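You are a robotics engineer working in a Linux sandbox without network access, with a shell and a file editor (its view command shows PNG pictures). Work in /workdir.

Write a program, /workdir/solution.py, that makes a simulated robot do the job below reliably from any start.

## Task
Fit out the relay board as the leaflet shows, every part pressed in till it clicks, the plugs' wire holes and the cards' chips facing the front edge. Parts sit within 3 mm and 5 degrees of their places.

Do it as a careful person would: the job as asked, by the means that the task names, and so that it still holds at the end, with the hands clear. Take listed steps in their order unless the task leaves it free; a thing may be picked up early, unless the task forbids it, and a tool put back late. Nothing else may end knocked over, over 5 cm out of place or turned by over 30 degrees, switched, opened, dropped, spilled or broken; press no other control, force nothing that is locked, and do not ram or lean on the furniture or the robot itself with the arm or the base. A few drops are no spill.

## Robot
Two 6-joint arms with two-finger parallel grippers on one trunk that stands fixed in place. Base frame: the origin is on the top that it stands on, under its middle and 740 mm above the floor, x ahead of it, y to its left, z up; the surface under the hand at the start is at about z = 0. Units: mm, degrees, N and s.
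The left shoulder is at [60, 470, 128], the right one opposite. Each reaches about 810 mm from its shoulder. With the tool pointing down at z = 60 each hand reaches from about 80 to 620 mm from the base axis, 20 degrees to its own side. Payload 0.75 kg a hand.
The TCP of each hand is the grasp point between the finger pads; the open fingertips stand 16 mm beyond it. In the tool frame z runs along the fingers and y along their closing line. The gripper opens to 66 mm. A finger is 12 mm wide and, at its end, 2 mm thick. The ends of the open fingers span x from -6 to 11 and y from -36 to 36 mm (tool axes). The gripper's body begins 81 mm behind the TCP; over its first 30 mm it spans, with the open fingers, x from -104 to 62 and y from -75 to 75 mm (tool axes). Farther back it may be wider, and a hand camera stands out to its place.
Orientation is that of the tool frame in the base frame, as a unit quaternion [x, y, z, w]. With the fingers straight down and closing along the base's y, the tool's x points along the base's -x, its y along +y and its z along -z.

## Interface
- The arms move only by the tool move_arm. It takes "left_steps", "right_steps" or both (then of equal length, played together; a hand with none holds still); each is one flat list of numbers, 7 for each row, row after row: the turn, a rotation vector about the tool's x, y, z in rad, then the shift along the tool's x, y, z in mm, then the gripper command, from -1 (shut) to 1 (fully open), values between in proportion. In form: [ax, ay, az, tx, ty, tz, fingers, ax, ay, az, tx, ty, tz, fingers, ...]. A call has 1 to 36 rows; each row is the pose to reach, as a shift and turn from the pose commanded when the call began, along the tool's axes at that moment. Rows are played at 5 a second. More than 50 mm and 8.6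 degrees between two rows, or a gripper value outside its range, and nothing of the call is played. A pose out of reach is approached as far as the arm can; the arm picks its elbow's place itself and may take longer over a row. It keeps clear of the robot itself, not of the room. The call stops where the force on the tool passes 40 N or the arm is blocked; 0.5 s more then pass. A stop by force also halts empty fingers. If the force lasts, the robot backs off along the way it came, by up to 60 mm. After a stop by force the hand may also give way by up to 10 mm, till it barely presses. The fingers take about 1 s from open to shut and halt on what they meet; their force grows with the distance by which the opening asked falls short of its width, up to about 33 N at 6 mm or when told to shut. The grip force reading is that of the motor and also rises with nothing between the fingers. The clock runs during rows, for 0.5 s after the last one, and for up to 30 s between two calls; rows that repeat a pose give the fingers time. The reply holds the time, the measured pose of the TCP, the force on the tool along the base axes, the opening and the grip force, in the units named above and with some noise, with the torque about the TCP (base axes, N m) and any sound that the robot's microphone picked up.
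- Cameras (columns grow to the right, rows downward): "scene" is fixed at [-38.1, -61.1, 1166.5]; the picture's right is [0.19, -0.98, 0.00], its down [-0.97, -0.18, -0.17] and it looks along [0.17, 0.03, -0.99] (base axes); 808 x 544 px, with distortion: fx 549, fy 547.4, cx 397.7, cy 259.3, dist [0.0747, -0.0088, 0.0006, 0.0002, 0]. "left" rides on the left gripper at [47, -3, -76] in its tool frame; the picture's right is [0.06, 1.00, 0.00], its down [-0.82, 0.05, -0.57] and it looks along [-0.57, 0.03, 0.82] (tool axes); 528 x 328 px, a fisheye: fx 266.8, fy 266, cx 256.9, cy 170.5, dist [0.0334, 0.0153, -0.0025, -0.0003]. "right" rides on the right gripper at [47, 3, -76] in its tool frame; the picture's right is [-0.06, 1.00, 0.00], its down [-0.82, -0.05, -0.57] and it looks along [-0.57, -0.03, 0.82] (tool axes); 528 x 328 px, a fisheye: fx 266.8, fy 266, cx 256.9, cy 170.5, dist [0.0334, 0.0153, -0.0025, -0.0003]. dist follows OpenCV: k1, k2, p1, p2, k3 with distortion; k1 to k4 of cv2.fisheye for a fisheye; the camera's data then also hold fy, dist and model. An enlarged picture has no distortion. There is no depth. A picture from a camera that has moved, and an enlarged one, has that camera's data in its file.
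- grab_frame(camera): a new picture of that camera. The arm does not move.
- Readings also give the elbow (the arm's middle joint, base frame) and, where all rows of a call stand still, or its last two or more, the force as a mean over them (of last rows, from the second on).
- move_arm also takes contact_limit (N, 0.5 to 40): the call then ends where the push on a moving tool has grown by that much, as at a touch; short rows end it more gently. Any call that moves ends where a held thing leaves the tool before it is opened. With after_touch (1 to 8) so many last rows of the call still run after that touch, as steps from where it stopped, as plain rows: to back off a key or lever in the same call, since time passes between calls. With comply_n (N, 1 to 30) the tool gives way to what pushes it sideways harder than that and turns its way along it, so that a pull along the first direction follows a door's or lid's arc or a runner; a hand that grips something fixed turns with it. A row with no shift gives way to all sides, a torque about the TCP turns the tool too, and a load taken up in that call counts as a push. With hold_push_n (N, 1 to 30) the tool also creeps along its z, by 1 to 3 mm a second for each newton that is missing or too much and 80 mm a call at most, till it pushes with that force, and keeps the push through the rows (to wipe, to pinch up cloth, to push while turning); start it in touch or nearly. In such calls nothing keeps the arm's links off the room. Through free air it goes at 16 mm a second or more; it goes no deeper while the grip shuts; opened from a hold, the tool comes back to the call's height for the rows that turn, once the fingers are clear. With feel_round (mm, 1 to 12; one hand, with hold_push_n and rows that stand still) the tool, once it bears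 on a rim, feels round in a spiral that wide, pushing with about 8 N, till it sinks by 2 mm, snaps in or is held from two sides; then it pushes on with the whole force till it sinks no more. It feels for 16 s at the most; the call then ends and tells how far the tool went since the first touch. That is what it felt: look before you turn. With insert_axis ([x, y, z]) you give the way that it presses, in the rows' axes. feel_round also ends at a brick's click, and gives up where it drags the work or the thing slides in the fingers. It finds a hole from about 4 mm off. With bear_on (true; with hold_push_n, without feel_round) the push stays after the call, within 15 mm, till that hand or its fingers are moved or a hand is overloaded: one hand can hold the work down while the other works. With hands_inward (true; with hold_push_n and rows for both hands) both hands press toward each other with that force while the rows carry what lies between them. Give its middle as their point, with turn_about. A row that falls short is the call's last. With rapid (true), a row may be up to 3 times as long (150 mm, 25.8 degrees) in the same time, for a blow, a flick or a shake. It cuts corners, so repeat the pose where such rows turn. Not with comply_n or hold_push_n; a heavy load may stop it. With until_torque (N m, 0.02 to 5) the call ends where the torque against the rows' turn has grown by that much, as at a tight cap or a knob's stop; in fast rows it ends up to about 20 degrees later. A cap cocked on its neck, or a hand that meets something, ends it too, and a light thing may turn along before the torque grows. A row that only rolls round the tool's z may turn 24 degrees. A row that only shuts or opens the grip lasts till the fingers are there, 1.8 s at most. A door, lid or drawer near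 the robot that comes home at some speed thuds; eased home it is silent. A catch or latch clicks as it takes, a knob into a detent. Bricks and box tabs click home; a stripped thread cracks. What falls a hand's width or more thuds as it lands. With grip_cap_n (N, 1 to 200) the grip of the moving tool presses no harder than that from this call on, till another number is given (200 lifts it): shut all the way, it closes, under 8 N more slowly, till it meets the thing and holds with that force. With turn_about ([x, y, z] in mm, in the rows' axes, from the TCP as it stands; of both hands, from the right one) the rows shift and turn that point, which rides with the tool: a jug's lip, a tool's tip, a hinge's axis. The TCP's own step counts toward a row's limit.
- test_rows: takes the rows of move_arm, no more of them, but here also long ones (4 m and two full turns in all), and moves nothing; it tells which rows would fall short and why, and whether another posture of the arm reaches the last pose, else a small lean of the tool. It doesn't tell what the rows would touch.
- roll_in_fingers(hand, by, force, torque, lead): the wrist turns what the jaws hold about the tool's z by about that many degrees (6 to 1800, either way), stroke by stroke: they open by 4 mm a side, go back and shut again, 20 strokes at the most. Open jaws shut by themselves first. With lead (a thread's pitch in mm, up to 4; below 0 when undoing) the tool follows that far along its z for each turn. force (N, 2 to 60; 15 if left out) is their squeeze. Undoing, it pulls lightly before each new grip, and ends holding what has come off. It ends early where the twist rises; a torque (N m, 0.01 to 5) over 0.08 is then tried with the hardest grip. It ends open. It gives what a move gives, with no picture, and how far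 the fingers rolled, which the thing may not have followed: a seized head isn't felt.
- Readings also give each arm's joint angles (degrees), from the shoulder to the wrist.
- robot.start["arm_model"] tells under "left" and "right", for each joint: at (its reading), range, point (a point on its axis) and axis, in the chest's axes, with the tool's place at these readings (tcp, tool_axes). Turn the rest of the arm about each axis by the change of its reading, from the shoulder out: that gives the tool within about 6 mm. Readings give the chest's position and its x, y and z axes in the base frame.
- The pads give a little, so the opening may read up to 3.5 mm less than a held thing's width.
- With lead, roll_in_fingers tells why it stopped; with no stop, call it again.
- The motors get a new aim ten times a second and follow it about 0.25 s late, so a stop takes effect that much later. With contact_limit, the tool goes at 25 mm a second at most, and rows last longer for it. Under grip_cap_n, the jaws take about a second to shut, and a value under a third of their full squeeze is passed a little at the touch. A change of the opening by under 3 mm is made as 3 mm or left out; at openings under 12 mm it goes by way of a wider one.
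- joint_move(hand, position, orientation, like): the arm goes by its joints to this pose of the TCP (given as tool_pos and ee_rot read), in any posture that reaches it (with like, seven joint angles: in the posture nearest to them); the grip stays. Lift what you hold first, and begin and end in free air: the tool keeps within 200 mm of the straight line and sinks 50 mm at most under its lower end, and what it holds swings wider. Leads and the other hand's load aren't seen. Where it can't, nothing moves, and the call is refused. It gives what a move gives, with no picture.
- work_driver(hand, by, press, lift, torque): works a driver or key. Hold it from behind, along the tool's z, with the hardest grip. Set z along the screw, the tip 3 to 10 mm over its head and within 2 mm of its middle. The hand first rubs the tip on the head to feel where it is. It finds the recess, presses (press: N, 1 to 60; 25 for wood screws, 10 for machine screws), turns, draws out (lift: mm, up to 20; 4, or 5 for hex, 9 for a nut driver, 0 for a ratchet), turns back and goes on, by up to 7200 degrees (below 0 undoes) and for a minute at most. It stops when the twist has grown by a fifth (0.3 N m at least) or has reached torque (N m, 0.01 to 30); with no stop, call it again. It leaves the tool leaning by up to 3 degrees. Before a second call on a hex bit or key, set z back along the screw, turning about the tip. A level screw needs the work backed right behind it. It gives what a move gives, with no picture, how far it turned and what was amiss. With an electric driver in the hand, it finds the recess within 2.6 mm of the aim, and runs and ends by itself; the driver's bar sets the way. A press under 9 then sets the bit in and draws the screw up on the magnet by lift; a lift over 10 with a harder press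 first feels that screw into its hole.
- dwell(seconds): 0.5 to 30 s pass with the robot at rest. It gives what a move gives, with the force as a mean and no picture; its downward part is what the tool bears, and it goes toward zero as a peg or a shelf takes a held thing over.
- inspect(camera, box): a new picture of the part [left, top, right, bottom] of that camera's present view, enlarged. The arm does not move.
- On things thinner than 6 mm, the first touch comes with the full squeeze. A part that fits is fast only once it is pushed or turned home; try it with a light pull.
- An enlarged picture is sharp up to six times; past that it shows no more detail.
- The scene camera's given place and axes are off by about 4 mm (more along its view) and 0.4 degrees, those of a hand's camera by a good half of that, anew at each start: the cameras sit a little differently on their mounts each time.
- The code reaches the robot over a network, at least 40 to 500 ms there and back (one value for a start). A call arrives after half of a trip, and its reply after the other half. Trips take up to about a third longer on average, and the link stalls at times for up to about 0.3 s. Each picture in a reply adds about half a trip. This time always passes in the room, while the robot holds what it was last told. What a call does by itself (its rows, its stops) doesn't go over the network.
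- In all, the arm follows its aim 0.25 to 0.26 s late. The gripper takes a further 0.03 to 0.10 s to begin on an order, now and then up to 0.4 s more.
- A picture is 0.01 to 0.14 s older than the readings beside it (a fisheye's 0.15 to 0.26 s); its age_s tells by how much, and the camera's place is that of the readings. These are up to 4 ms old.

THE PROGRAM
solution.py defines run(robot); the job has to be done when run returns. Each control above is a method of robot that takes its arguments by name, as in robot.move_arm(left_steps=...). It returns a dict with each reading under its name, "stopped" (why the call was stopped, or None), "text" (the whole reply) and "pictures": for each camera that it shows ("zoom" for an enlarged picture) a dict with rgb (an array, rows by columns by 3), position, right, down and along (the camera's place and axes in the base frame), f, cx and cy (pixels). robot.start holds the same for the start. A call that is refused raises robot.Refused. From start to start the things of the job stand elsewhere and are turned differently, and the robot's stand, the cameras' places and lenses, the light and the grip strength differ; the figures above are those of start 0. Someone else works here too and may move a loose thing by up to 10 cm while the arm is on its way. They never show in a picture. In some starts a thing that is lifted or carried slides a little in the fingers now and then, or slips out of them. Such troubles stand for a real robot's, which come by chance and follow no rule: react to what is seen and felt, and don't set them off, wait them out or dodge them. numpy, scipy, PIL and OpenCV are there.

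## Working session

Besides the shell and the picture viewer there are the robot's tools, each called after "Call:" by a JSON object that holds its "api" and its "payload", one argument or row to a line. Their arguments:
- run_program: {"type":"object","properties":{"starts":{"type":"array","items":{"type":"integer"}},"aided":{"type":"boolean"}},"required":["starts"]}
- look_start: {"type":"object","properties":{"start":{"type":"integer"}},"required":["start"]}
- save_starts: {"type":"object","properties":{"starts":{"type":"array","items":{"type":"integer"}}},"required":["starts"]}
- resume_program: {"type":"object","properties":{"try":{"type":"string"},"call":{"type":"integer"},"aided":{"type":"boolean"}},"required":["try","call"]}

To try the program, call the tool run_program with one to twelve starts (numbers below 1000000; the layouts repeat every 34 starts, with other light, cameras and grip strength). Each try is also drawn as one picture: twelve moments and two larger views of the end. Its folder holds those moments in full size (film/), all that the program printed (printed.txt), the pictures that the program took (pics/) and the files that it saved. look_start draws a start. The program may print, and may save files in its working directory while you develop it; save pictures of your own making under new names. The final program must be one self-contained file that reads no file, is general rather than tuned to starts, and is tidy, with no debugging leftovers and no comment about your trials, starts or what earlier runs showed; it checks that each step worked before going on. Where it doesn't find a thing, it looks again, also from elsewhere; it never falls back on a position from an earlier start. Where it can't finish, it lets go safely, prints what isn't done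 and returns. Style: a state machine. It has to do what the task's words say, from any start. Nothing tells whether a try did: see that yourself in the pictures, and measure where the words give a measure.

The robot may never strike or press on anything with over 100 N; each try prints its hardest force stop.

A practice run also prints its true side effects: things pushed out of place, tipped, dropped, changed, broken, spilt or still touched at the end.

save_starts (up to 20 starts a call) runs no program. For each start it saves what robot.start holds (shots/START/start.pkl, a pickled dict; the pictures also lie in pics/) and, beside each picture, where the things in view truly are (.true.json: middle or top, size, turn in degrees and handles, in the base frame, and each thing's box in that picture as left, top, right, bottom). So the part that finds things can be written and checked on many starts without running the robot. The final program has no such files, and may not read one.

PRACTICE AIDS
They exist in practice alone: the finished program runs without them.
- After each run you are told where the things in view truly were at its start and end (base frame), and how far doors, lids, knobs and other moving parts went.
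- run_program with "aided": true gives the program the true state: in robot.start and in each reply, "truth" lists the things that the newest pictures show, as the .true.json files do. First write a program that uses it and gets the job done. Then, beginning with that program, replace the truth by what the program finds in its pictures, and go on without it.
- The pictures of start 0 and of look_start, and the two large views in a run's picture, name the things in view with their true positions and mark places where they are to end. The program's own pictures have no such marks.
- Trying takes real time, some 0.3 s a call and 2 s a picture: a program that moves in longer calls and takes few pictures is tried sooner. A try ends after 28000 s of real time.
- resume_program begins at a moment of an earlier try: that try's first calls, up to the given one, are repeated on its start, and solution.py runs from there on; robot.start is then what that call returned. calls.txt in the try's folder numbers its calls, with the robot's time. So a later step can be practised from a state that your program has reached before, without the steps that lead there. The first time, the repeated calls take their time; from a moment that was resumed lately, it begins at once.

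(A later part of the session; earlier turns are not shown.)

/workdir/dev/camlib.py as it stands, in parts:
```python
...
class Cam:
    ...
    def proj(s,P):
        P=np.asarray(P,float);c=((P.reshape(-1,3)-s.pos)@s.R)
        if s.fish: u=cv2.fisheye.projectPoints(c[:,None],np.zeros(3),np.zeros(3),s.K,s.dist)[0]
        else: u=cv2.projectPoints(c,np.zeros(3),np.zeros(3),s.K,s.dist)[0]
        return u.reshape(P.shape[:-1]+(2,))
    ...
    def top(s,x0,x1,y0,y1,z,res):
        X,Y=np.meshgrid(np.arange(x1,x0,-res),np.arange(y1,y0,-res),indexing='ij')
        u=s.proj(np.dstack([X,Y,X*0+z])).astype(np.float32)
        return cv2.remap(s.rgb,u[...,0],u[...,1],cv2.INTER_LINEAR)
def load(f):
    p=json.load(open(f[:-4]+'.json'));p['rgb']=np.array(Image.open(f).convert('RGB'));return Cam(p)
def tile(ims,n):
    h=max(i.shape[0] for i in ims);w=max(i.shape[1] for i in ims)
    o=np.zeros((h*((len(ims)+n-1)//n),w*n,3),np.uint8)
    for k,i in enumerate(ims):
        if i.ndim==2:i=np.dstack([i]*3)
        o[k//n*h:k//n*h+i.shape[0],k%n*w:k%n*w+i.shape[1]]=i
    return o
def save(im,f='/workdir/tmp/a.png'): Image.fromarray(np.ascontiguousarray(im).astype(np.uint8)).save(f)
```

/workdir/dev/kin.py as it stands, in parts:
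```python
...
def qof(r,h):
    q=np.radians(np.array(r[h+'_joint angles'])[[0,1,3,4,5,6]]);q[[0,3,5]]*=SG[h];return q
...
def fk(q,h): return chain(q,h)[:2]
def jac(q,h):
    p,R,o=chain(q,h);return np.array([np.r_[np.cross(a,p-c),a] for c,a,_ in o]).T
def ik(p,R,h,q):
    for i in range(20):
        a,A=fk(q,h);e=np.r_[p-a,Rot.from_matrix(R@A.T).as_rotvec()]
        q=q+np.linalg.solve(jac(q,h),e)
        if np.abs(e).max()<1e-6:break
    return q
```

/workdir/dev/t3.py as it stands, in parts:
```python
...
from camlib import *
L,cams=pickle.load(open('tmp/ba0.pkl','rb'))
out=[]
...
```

View /workdir/tmp/a.png

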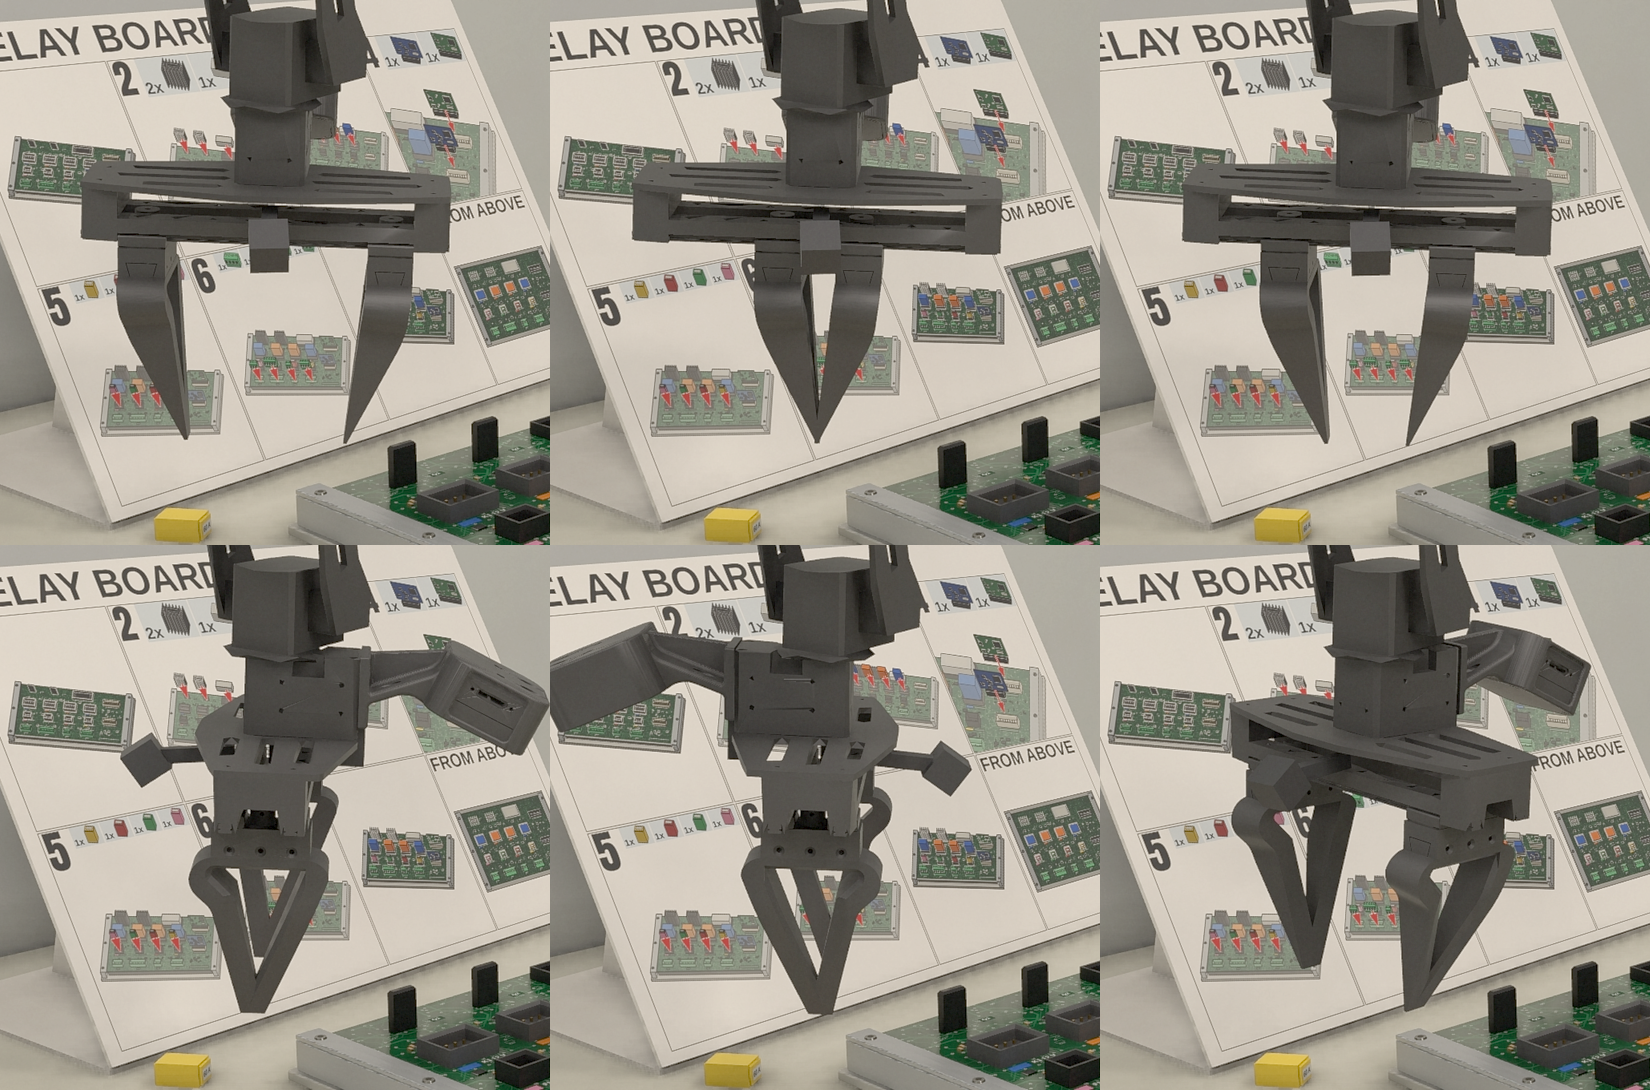

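View /workdir/tmp/b.png

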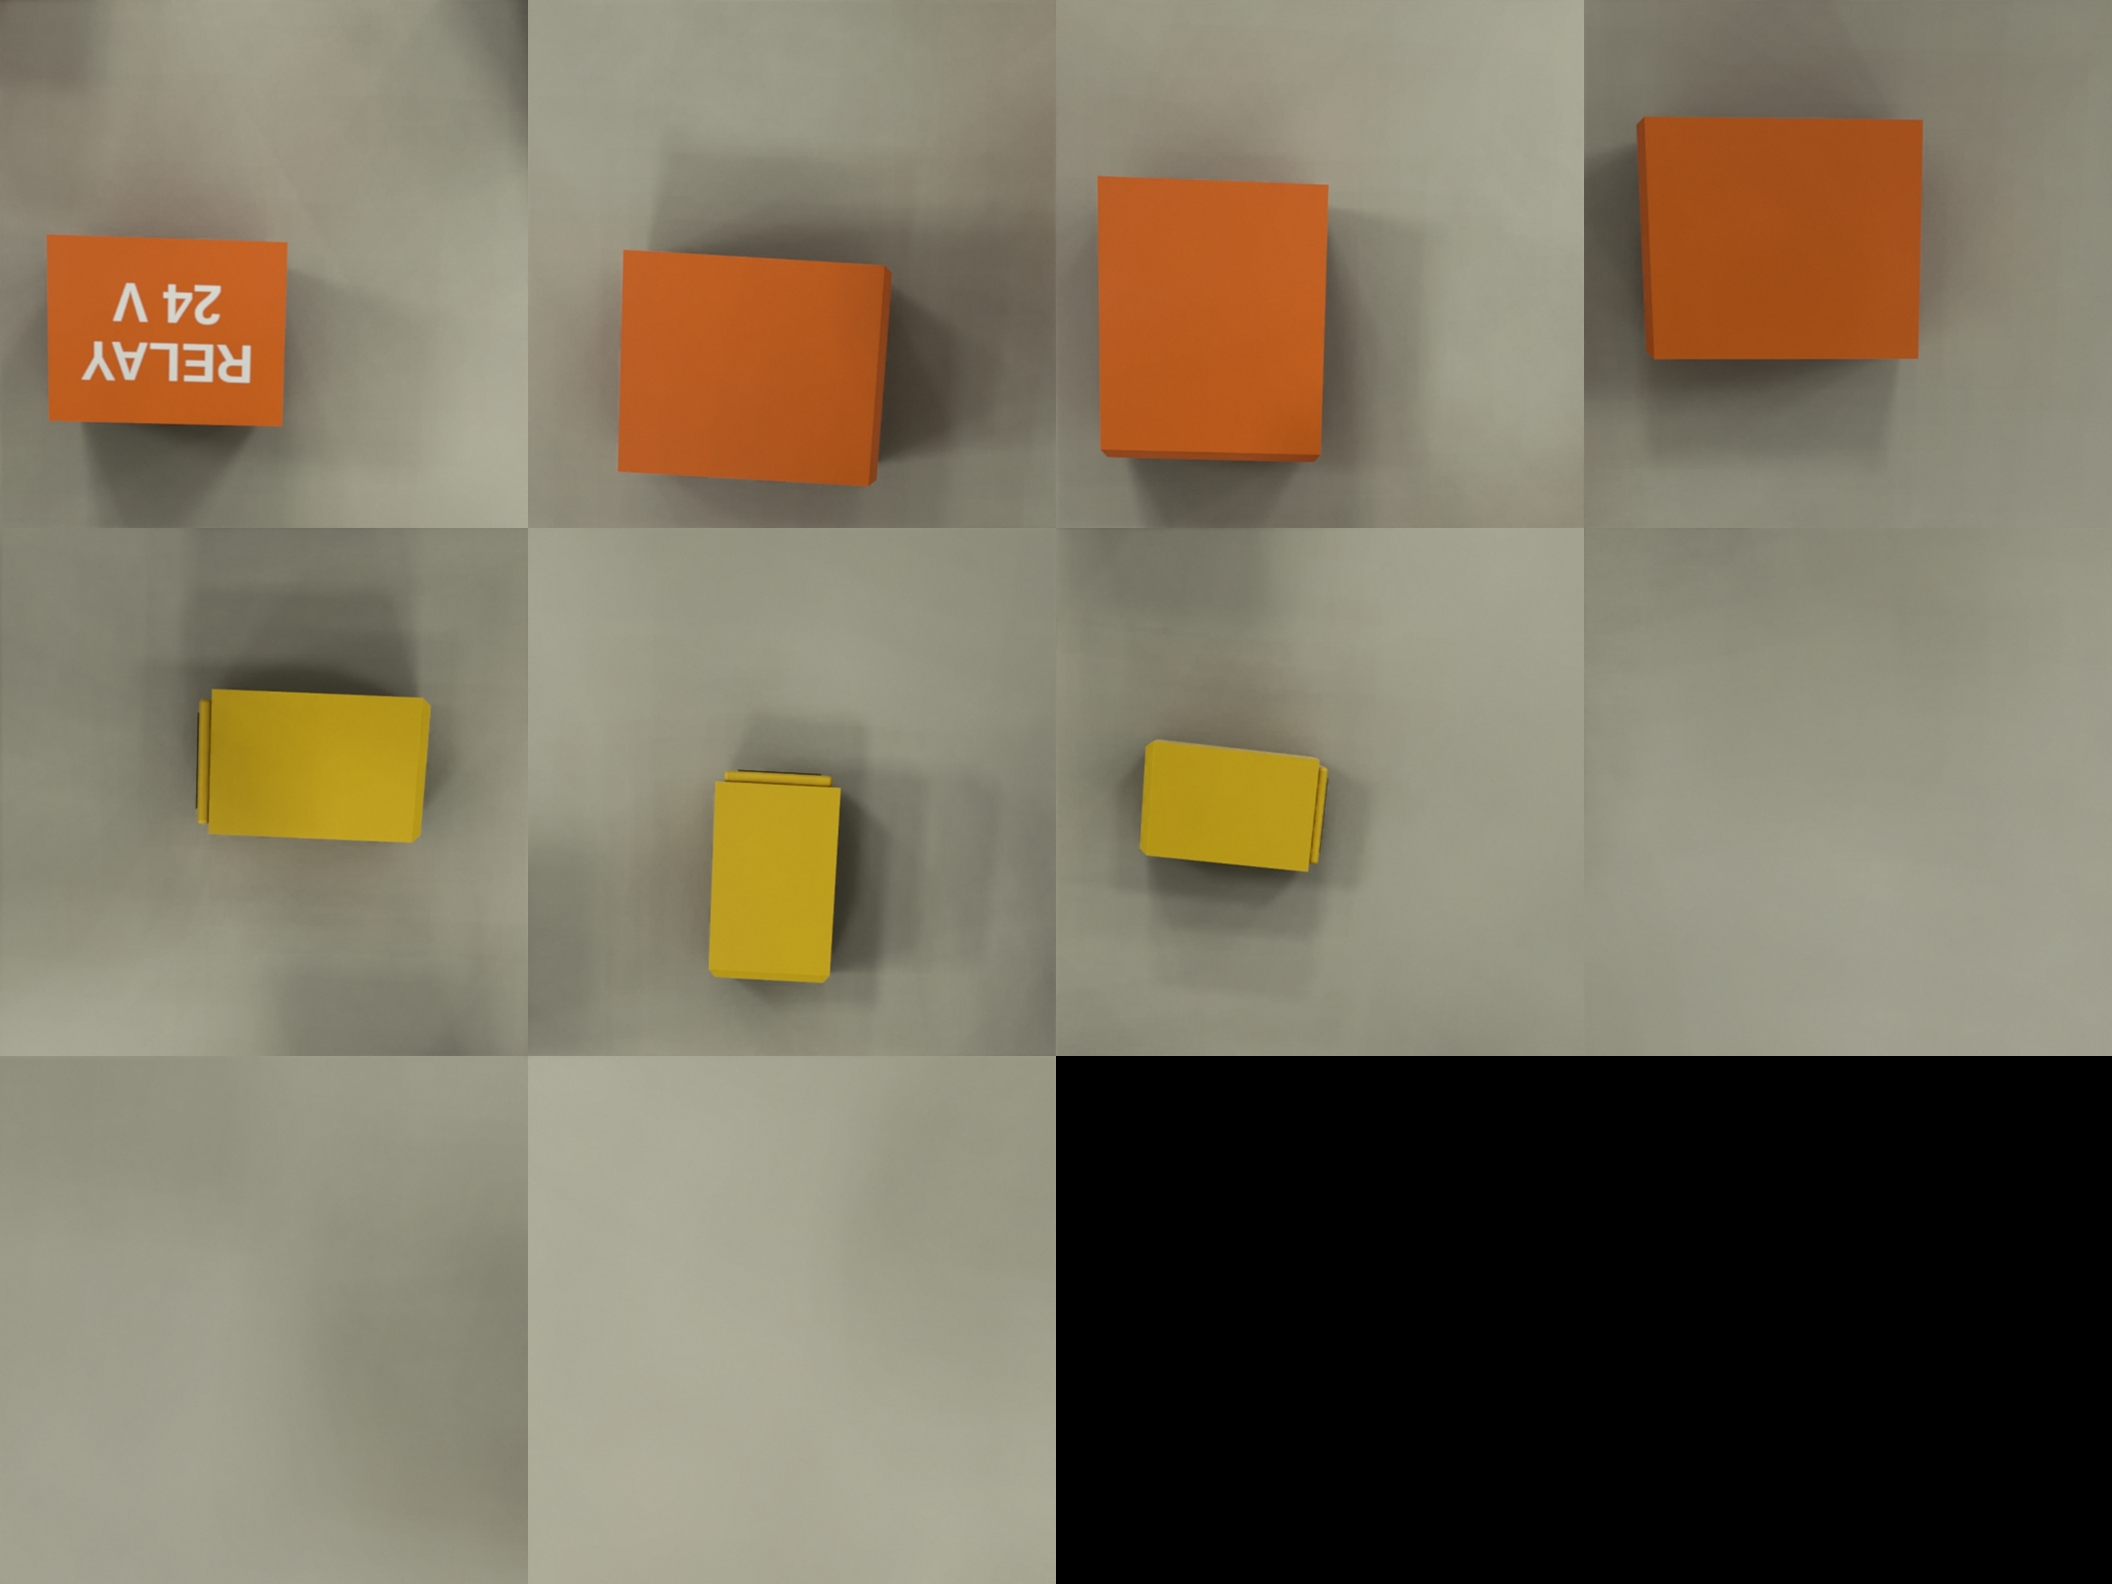

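View /workdir/tmp/c.png

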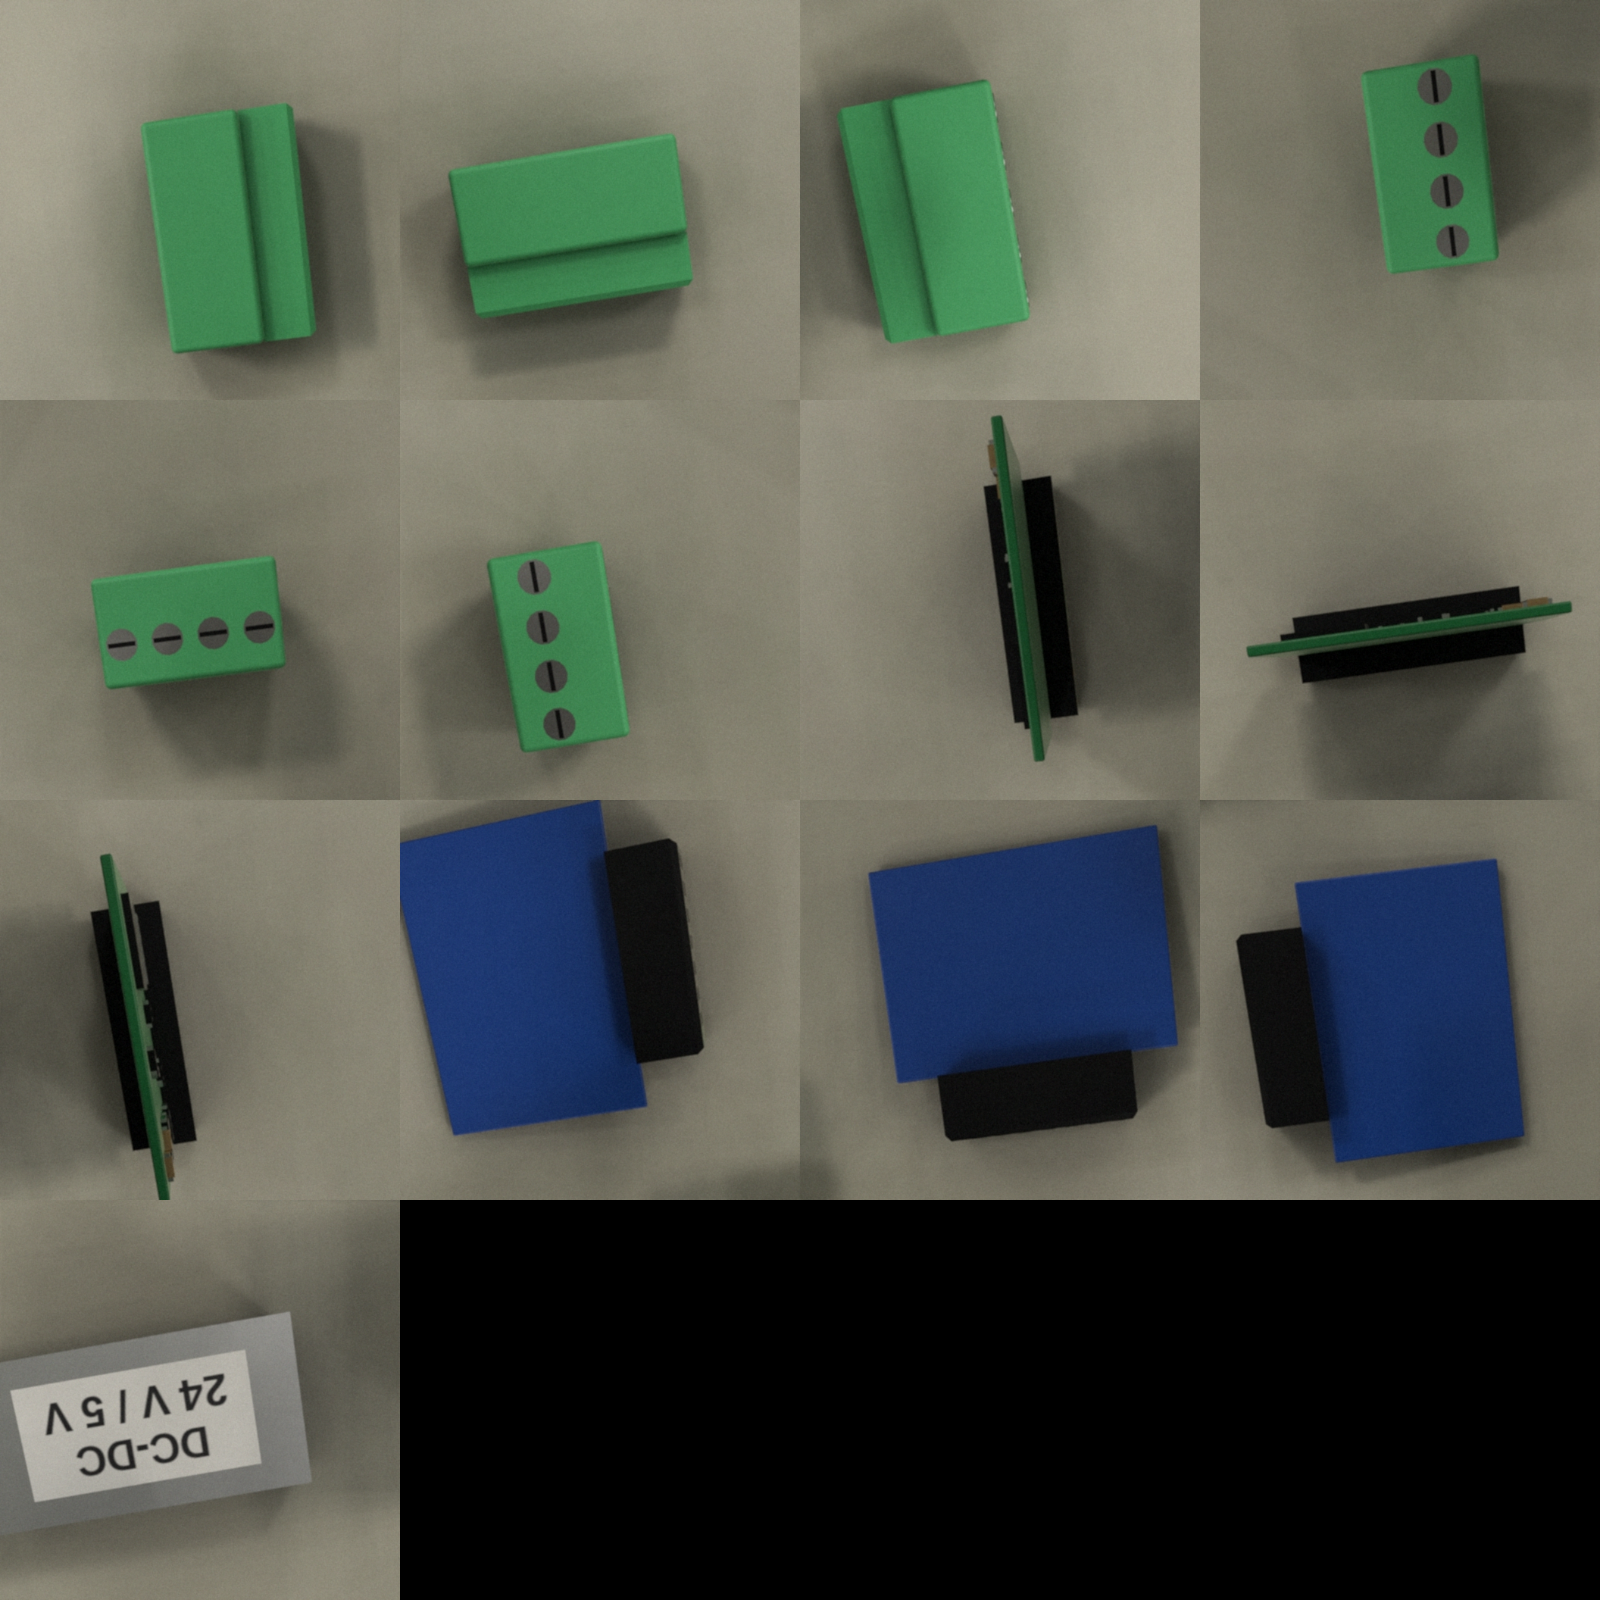

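View /workdir/tmp/d.png

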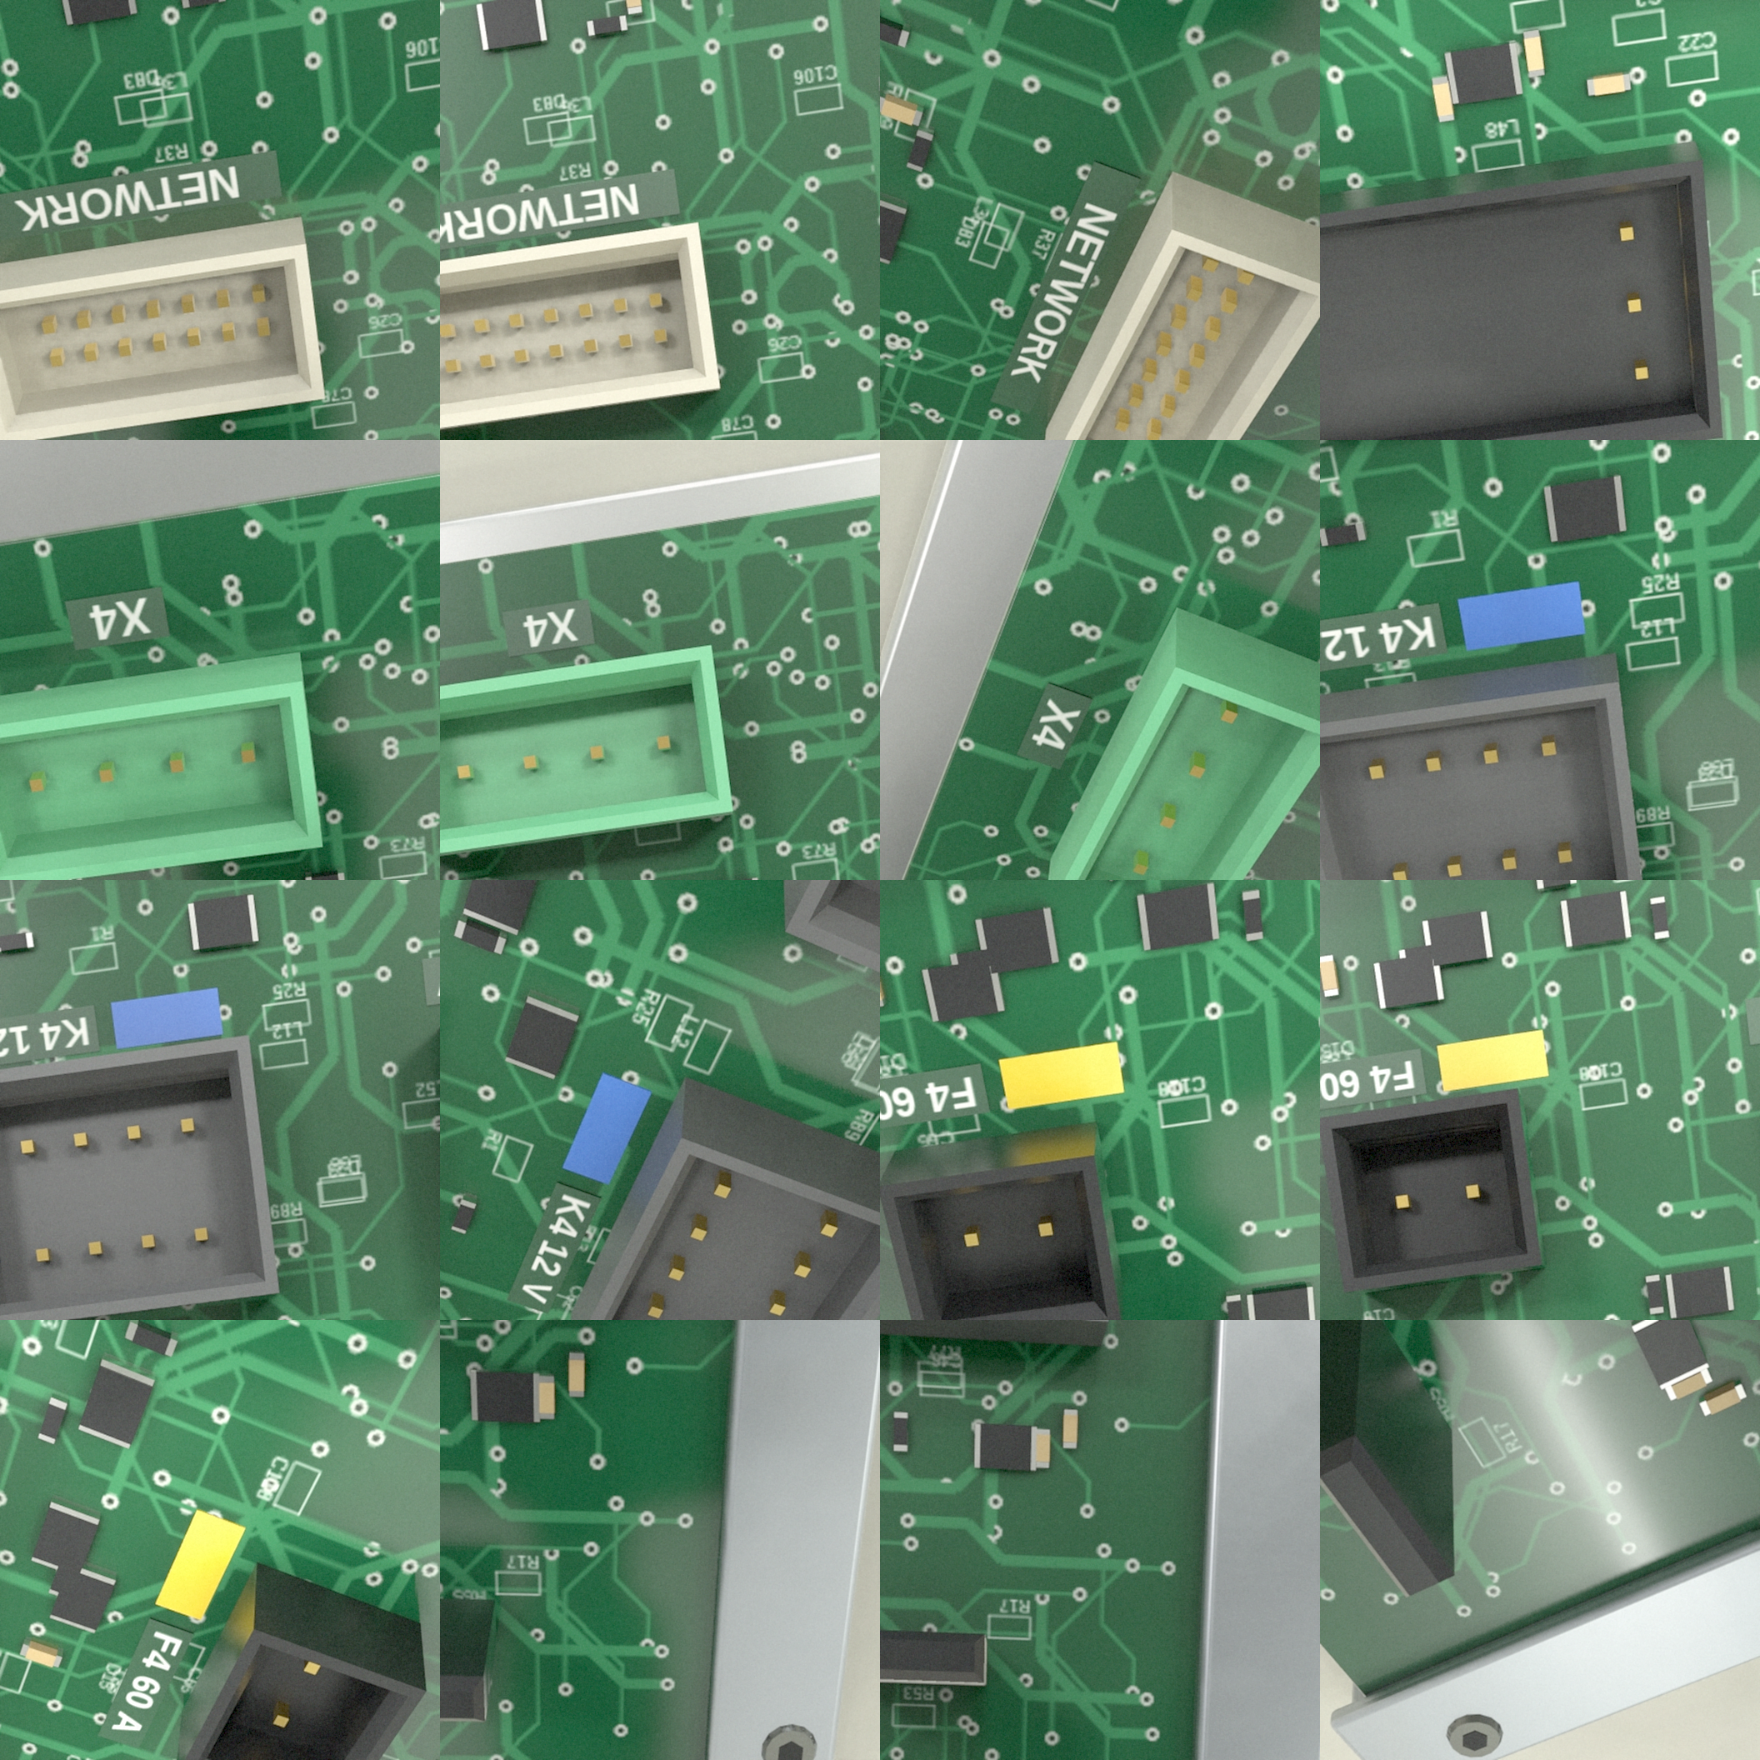

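```bash
cd /workdir; cat > dev/t8.py <<'EOF'
import sys;sys.path.insert(0,'dev')
from camlib import *;from kin import *
np.set_printoptions(suppress=True,linewidth=220,precision=2)
def qest(r,h):
    q=qof(r,h);p,R=fk(q,h);J=jac(q,h)
    e=np.r_[r[h+'_tool_pos']-p,(Rot.from_quat(r[h+'_ee_rot'])*Rot.from_matrix(R).inv()).as_rotvec()]
    w=np.r_[[1/.08]*3,[1/np.radians(.05)]*3];A=np.vstack([J*w[:,None],np.eye(6)/np.radians(.05)])
    return q+np.linalg.lstsq(A,np.r_[e*w,np.zeros(6)],rcond=None)[0]
for s in (0,8):
  D={'left':[],'right':[]}
  for i,e in enumerate(pickle.load(open(f'runs/007_start{s}/log.pkl','rb'))[2:]):
    h=e['h'];q=qest(e['r'],h);qc=ik(e['p'],e['R'],h,q)
    tau=jac(q,h).T@np.r_[np.array(e['r'][h+'_contact_force'])/1000,e['r'][h+'_moment']]
    if D[h] and s==0 and i<24:print(e['kind'][:2],'dc',np.degrees(qc-D[h][-1][1]),'dq',np.degrees(q-D[h][-1][0]),'c-q',np.degrees(qc-q),'tau',tau)
    D[h].append((q,qc,tau))
  for h in D:
    a=np.array(D[h])[2:23]
    print(h,[np.polyfit(np.degrees(a[:,1,j]-a[:,0,j]),a[:,2,j],1) for j in range(6)])
EOF
python3 dev/t8.py
```

```text
mo dc [ 0.    0.73  6.5  -0.   -7.23  0.  ] dq [ 0.02  0.63  5.84  0.02 -7.19 -0.  ] c-q [-0.03 -0.28 -0.03 -0.2  -0.39  0.13] tau [ 0.02 -0.92 -0.56  0.09  0.13  0.04]
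mo dc [ 0.6  1.2  1.  -1.2 -0.9 -0.8] dq [ 0.27  1.23  0.97 -1.   -1.03 -0.7 ] c-q [ 0.31 -0.31  0.   -0.39 -0.26  0.04] tau [-0.09 -1.25 -0.87  0.06  0.12  0.01]
mo dc [ 0.    0.26  0.33 -0.15 -0.21 -0.12] dq [ 0.06  0.21  0.41 -0.29 -0.27 -0.05] c-q [ 0.25 -0.25 -0.08 -0.25 -0.2  -0.03] tau [-0.06 -1.6  -1.25  0.05 -0.01  0.03]
mo dc [ 0.35  0.27  0.   -0.29 -0.   -0.21] dq [ 0.44  0.38  0.12 -0.29 -0.1  -0.2 ] c-q [ 0.16 -0.37 -0.2  -0.26 -0.1  -0.05] tau [-0.22 -0.86 -0.16 -0.02  0.35  0.05]
mo dc [ 0.01  0.3   0.12 -0.04 -0.07 -0.  ] dq [-0.01 -0.01  0.47 -0.   -0.43  0.  ] c-q [ 0.18 -0.06 -0.55 -0.29  0.26 -0.05] tau [-0.19 -0.98 -0.95 -0.01 -0.06  0.02]
dw dc [ 0.  0. -0.  0.  0.  0.] dq [ 0.01  0.08  0.03 -0.06 -0.04 -0.05] c-q [ 0.17 -0.14 -0.59 -0.23  0.3  -0.01] tau [-0.35 -0.73  0.57 -0.05  0.91  0.02]
mo dc [-1.56 -3.23 -2.45  2.88  2.08  1.93] dq [-1.31 -1.41 -2.35  2.46  2.34  1.54] c-q [-0.08 -1.95 -0.69  0.18  0.05  0.39] tau [ 0.05  1.72  0.65 -0.07 -0.5  -0.  ]
mo dc [-0.15 -0.06 -0.4   0.38  0.19  0.17] dq [-0.02 -0.26 -0.1   0.23  0.02  0.25] c-q [-0.21 -1.75 -0.98  0.33  0.21  0.31] tau [ 0.4   2.06  0.95  0.09 -0.34 -0.  ]
mo dc [-0.19 -0.06 -0.01  0.21  0.11  0.04] dq [-0.12 -0.02 -0.55  0.28  0.4   0.04] c-q [-0.28 -1.8  -0.44  0.26 -0.08  0.31] tau [ 0.67  1.76  1.08  0.15 -0.18 -0.03]
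mo dc [-0.09 -0.32 -0.35  0.05  0.13  0.04] dq [-0.21 -0.3  -0.03  0.27  0.01  0.1 ] c-q [-0.16 -1.82 -0.75  0.04  0.04  0.25] tau [-0.22  1.47 -0.68 -0.2  -1.15 -0.01]
dw dc [ 0.  0.  0.  0. -0.  0.] dq [ 0.01 -0.07 -0.05  0.05 -0.02  0.  ] c-q [-0.17 -1.75 -0.71 -0.    0.06  0.25] tau [-0.16  0.91 -1.06 -0.11 -1.21  0.01]
mo dc [ 1.64  2.84  2.75 -3.04 -0.43 -1.85] dq [ 1.36  1.4   2.14 -2.76 -0.37 -1.54] c-q [ 0.11 -0.31 -0.09 -0.28  0.   -0.06] tau [-0.22 -1.04 -0.6   0.01  0.01  0.03]
mo dc [ 0.32  0.02  0.16 -0.    0.28 -0.25] dq [ 0.1   0.08  0.18 -0.18  0.03 -0.53] c-q [ 0.32 -0.37 -0.11 -0.1   0.24  0.22] tau [ 0.   -0.74 -0.55 -0.05 -0.26  0.01]
mo dc [ 0.02  0.31  0.   -0.05  0.01 -0.08] dq [ 0.08  0.09  0.31 -0.06  0.02 -0.06] c-q [ 0.27 -0.15 -0.42 -0.08  0.23  0.2 ] tau [-0.09 -1.18 -0.88 -0.08  0.07  0.02]
mo dc [ 0.25  0.02  0.   -0.07  0.02 -0.  ] dq [ 0.49  0.24  0.09 -0.25  0.01  0.04] c-q [ 0.03 -0.36 -0.51  0.1   0.24  0.16] tau [-0.26 -0.18  1.34 -0.03  0.98 -0.01]
dw dc [ 0.  0.  0. -0. -0.  0.] dq [ 0.01  0.03 -0.01  0.    0.01  0.  ] c-q [ 0.02 -0.4  -0.5   0.1   0.23  0.15] tau [-0.25 -0.18  1.13  0.    0.83 -0.  ]
mo dc [-0.59 -0.35 -0.16  0.11 -0.3   1.93] dq [-0.63  0.01  0.01  0.38 -0.02  1.65] c-q [ 0.06 -0.75 -0.67 -0.17 -0.05  0.44] tau [ 0.54  0.34  0.84  0.16  0.64 -0.02]
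mo dc [ 0.02  0.36  0.05 -0.    0.16  0.34] dq [-0.01  0.08 -0.03 -0.08  0.12  0.43] c-q [ 0.09 -0.48 -0.59 -0.09 -0.01  0.35] tau [-0.02  0.86  2.86  0.02  1.65 -0.05]
mo dc [ 0.08  0.36  0.1  -0.07  0.15  0.4 ] dq [ 0.04  0.09 -0.05 -0.01  0.04  0.39] c-q [ 0.12 -0.21 -0.44 -0.16  0.11  0.35] tau [-0.22 -0.74  0.07 -0.03  0.64 -0.  ]
mo dc [ 0.36  0.08  0.23 -0.1   0.11  0.25] dq [ 0.34  0.12  0.02 -0.18 -0.03  0.39] c-q [ 0.14 -0.24 -0.23 -0.08  0.25  0.21] tau [ 0.28 -0.53  0.12  0.2   0.23  0.01]
dw dc [ 0.  0. -0.  0.  0. -0.] dq [ 0.03  0.03  0.04 -0.06  0.01  0.02] c-q [ 0.11 -0.27 -0.26 -0.02  0.24  0.19] tau [ 0.14 -0.8  -0.16  0.15  0.15  0.01]
mo dc [-1.65 -3.2  -2.38  2.58 -0.42 -0.99] dq [-1.41 -1.66 -1.82  2.17  0.05 -0.6 ] c-q [-0.13 -1.82 -0.83  0.39 -0.24 -0.19] tau [-0.1   1.59  0.58 -0.13 -0.29 -0.01]
mo dc [-0.35 -0.01 -0.21  0.34  0.37  0.  ] dq [-0.39 -0.04 -0.36  0.57  0.01 -0.22] c-q [-0.09 -1.78 -0.69  0.16  0.13  0.03] tau [ 0.03  2.23  1.06 -0.06 -0.44 -0.01]
left [array([-0.63, -0.09]), array([-1.74, -1.6 ]), array([-1.43, -0.5 ]), array([-0.02, -0.03]), array([-0.1 , -0.01]), array([-0.02, -0.  ])]
right [array([-0.57,  0.02]), array([-1.52, -1.13]), array([-1.61, -0.6 ]), array([-0.05,  0.  ]), array([0.58, 0.08]), array([-0.08,  0.02])]
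left [array([-0.32,  0.08]), array([-1.41, -1.35]), array([-3.09, -1.98]), array([-0.33,  0.03]), array([-3.28, -0.6 ]), array([-0., -0.])]
right [array([-0.67,  0.02]), array([-1.87, -1.96]), array([-3.12, -2.08]), array([-0.56, -0.04]), array([-0.96, -0.59]), array([-0.01,  0.  ])]
```

```bash
cd /workdir; python3 - <<'EOF'
import pickle
L=pickle.load(open('runs/006_start8/log.pkl','rb'))
for e in L:
    if e['kind']=='move':
        t=[l for l in e['r']['text'].split('\n') if not l.startswith(('left_','right_','chest','clock'))]
        if any('joints allow' not in l for l in t):print(t)
L=pickle.load(open('runs/007_start1/log.pkl','rb'))
for e in L:
    if e['r']['stopped']:print(e['r']['stopped']);break
print([round(b['r']['clock']-a['r']['clock'],1) for a,b in zip(L,L[1:]) if b['kind']=='jm'])
EOF
cat > dev/sock.py <<'EOF'
import sys;sys.path.insert(0,'dev')
from camlib import *
from scipy.optimize import least_squares
from scipy.ndimage import map_coordinates
np.set_printoptions(suppress=True,linewidth=200,precision=2)
L,cams=pickle.load(open('tmp/ba0.pkl','rb'));cams=cams[2:]
k=55/54.71
for c in cams:c.pos=(c.pos-[-71.9,10.43,0])*k+[-75,5,0]
# ortho views of single features, each picture rectified at the feature's height and averaged
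def view(x,y,z,w,h,res=.1):
    ims=[]
    for c in cams:
        u=c.proj(np.array([[x-h,y-w,z],[x+h,y+w,z],[x-h,y+w,z],[x+h,y-w,z]]))
        if u.min()>0 and u.max()<527 and (u[:,1].max()<335 or (u[:,0].min()>125 and u[:,0].max()<385)):ims.append(c.top(x-h,x+h,y-w,y+w,z,res).astype(float))
    return np.mean(ims,0),len(ims)
def edges(im,h,w,res=.1):
    g=np.log(im+8);out=[]
    for ax,half in((0,h),(1,w)):
        n=g.shape[1-ax];p=g.take(range(n//2-30,n//2+30),1-ax).mean(1-ax);d=np.linalg.norm(p[2:]-p[:-2],axis=1)
        pk=[i for i in range(2,len(d)-2) if d[i]==d[i-2:i+3].max() and d[i]>.25*d.max()]
        out.append([round(half-(i+1+.5*(d[i-1]-d[i+1])/(d[i-1]-2*d[i]+d[i+1]))*res,2) for i in pk])
    return out
F={'X1':(-75,115,10,17,12),'X2':(-75,60,10,25,12),'X4':(-75,-50,10,21,12),'NET':(-19,-109,10,22,12),'CTL':(56,-109,10,27,12),'DC':(75,-26,8,31,18),'K2':(25,60,10,20,16),'K4':(25,-50,10,20,16),'F2':(-25,60,11,14,12),'F4':(-25,-50,11,14,12),
'mK1':(2,121,0,8,4.5),'mK2':(2,66,0,8,4.5),'mK4':(2,-44,0,8,4.5),'mF1':(-44,121,0,8,4.5),'mF3':(-44,11,0,8,4.5),'mF4':(-44,-44,0,8,4.5)}
for n,(x,y,z,w,h) in F.items():
    im,m=view(x,y,z,w,h);print(n,m,*[list(map(float,e)) for e in edges(im,h,w)])
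ims=[]
for z in (7,8,9,10):ims.append(view(75,-26,z,31,18,.16)[0])
for z in (20,22,24,26):ims.append(view(75,55,z,31,18,.16)[0])
save(255*(tile([i.astype(np.uint8) for i in ims],4)/160.).clip(0,1)**.5)
EOF
python3 dev/sock.py
```

```text
['right hand out of reach, approached as far as the arm can: row 2 (row 2: the arm is stretched; short by 1.0 mm and 7.0 degrees)', "right joints allow a turn about the tool's z of: [170.0, -170.0]"]
stopped (left hand): the force on the tool passed its limit at 40 N (the readings are from after the stop); the commanded pose is now the measured one
[2.3, 1.2, 1.6, 1.9, 2.2, 1.2, 1.4, 1.3, 1.8, 3.1, 3.4, 1.9, 2.1, 1.3, 1.7, 1.8, 2.0, 2.5, 2.6, 1.6]
X1 2 [9.05, -7.36, -8.8] [14.35, 12.9, 11.09, 6.7, -11.95, -12.87, -14.33, -15.52, -16.25]
X2 3 [9.03, -7.4, -8.84] [21.98, 20.51, -20.5, -21.98]
X4 6 [9.83, 8.92, -7.49, -8.9] [18.15, 16.69, -16.69, -18.16]
NET 7 [8.88, -7.52, -8.97] [18.93, -18.99]
CTL 4 [8.94, 5.06, -7.4, -9.01] [23.8, 22.23, -24.08]
DC 3 [16.36, 12.48, 11.06, 10.22, -13.24, -14.69] [27.87, 26.62, 25.42, 24.51, 23.01, 21.48, 20.85, 20.47, 20.09, 18.91, 18.61, -16.12, -17.82, -18.88, -20.71, -24.79, -25.51, -25.93, -26.92, -28.25]
K2 6 [13.59, 10.26, -12.11, -13.52, -15.35] [19.47, 16.86, 15.41, -13.68, -15.53, -16.98]
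K4 9 [13.52, 10.21, -12.2, -13.64, -15.17] [19.58, 16.79, 15.34, 13.76, -15.55, -16.95]
F2 7 [7.98, -7.86, -9.24] [9.37, 7.22, 5.54, -9.47]
F4 11 [7.9, -7.95, -9.33] [9.38, 4.9, -2.82, -4.18, -7.45, -8.12, -9.47]
mK1 7 [2.06, 1.7, 0.24, -3.06] [2.23, 0.69, -4.1, -5.73, -6.48]
mK2 12 [1.95, 1.51, 0.95, -0.42, -1.64, -2.05, -3.65] [6.25, 4.5, 3.89, 0.61, -0.39, -0.99, -2.55, -3.13, -4.16, -5.4, -5.94, -6.52, -7.43]
mK4 15 [1.84] [6.94, 5.75, 4.96, 4.38, 3.99, 3.31, -0.48, -1.09, -2.66, -3.23, -4.23, -7.58]
mF1 4 [1.9, 0.08, -0.5] [6.55, 6.05, 5.2, 4.28, 2.71, 2.03, 1.67, 1.02, -4.12]
mF3 11 [1.92, 0.47, -1.79, -2.34] [6.62, 5.74, 5.08, 4.18, -3.15, -3.65, -4.41, -5.37, -6.02, -6.8]
mF4 10 [1.8] [7.31, 6.92, 4.88, 4.22, -4.2, -6.82, -7.58]
```

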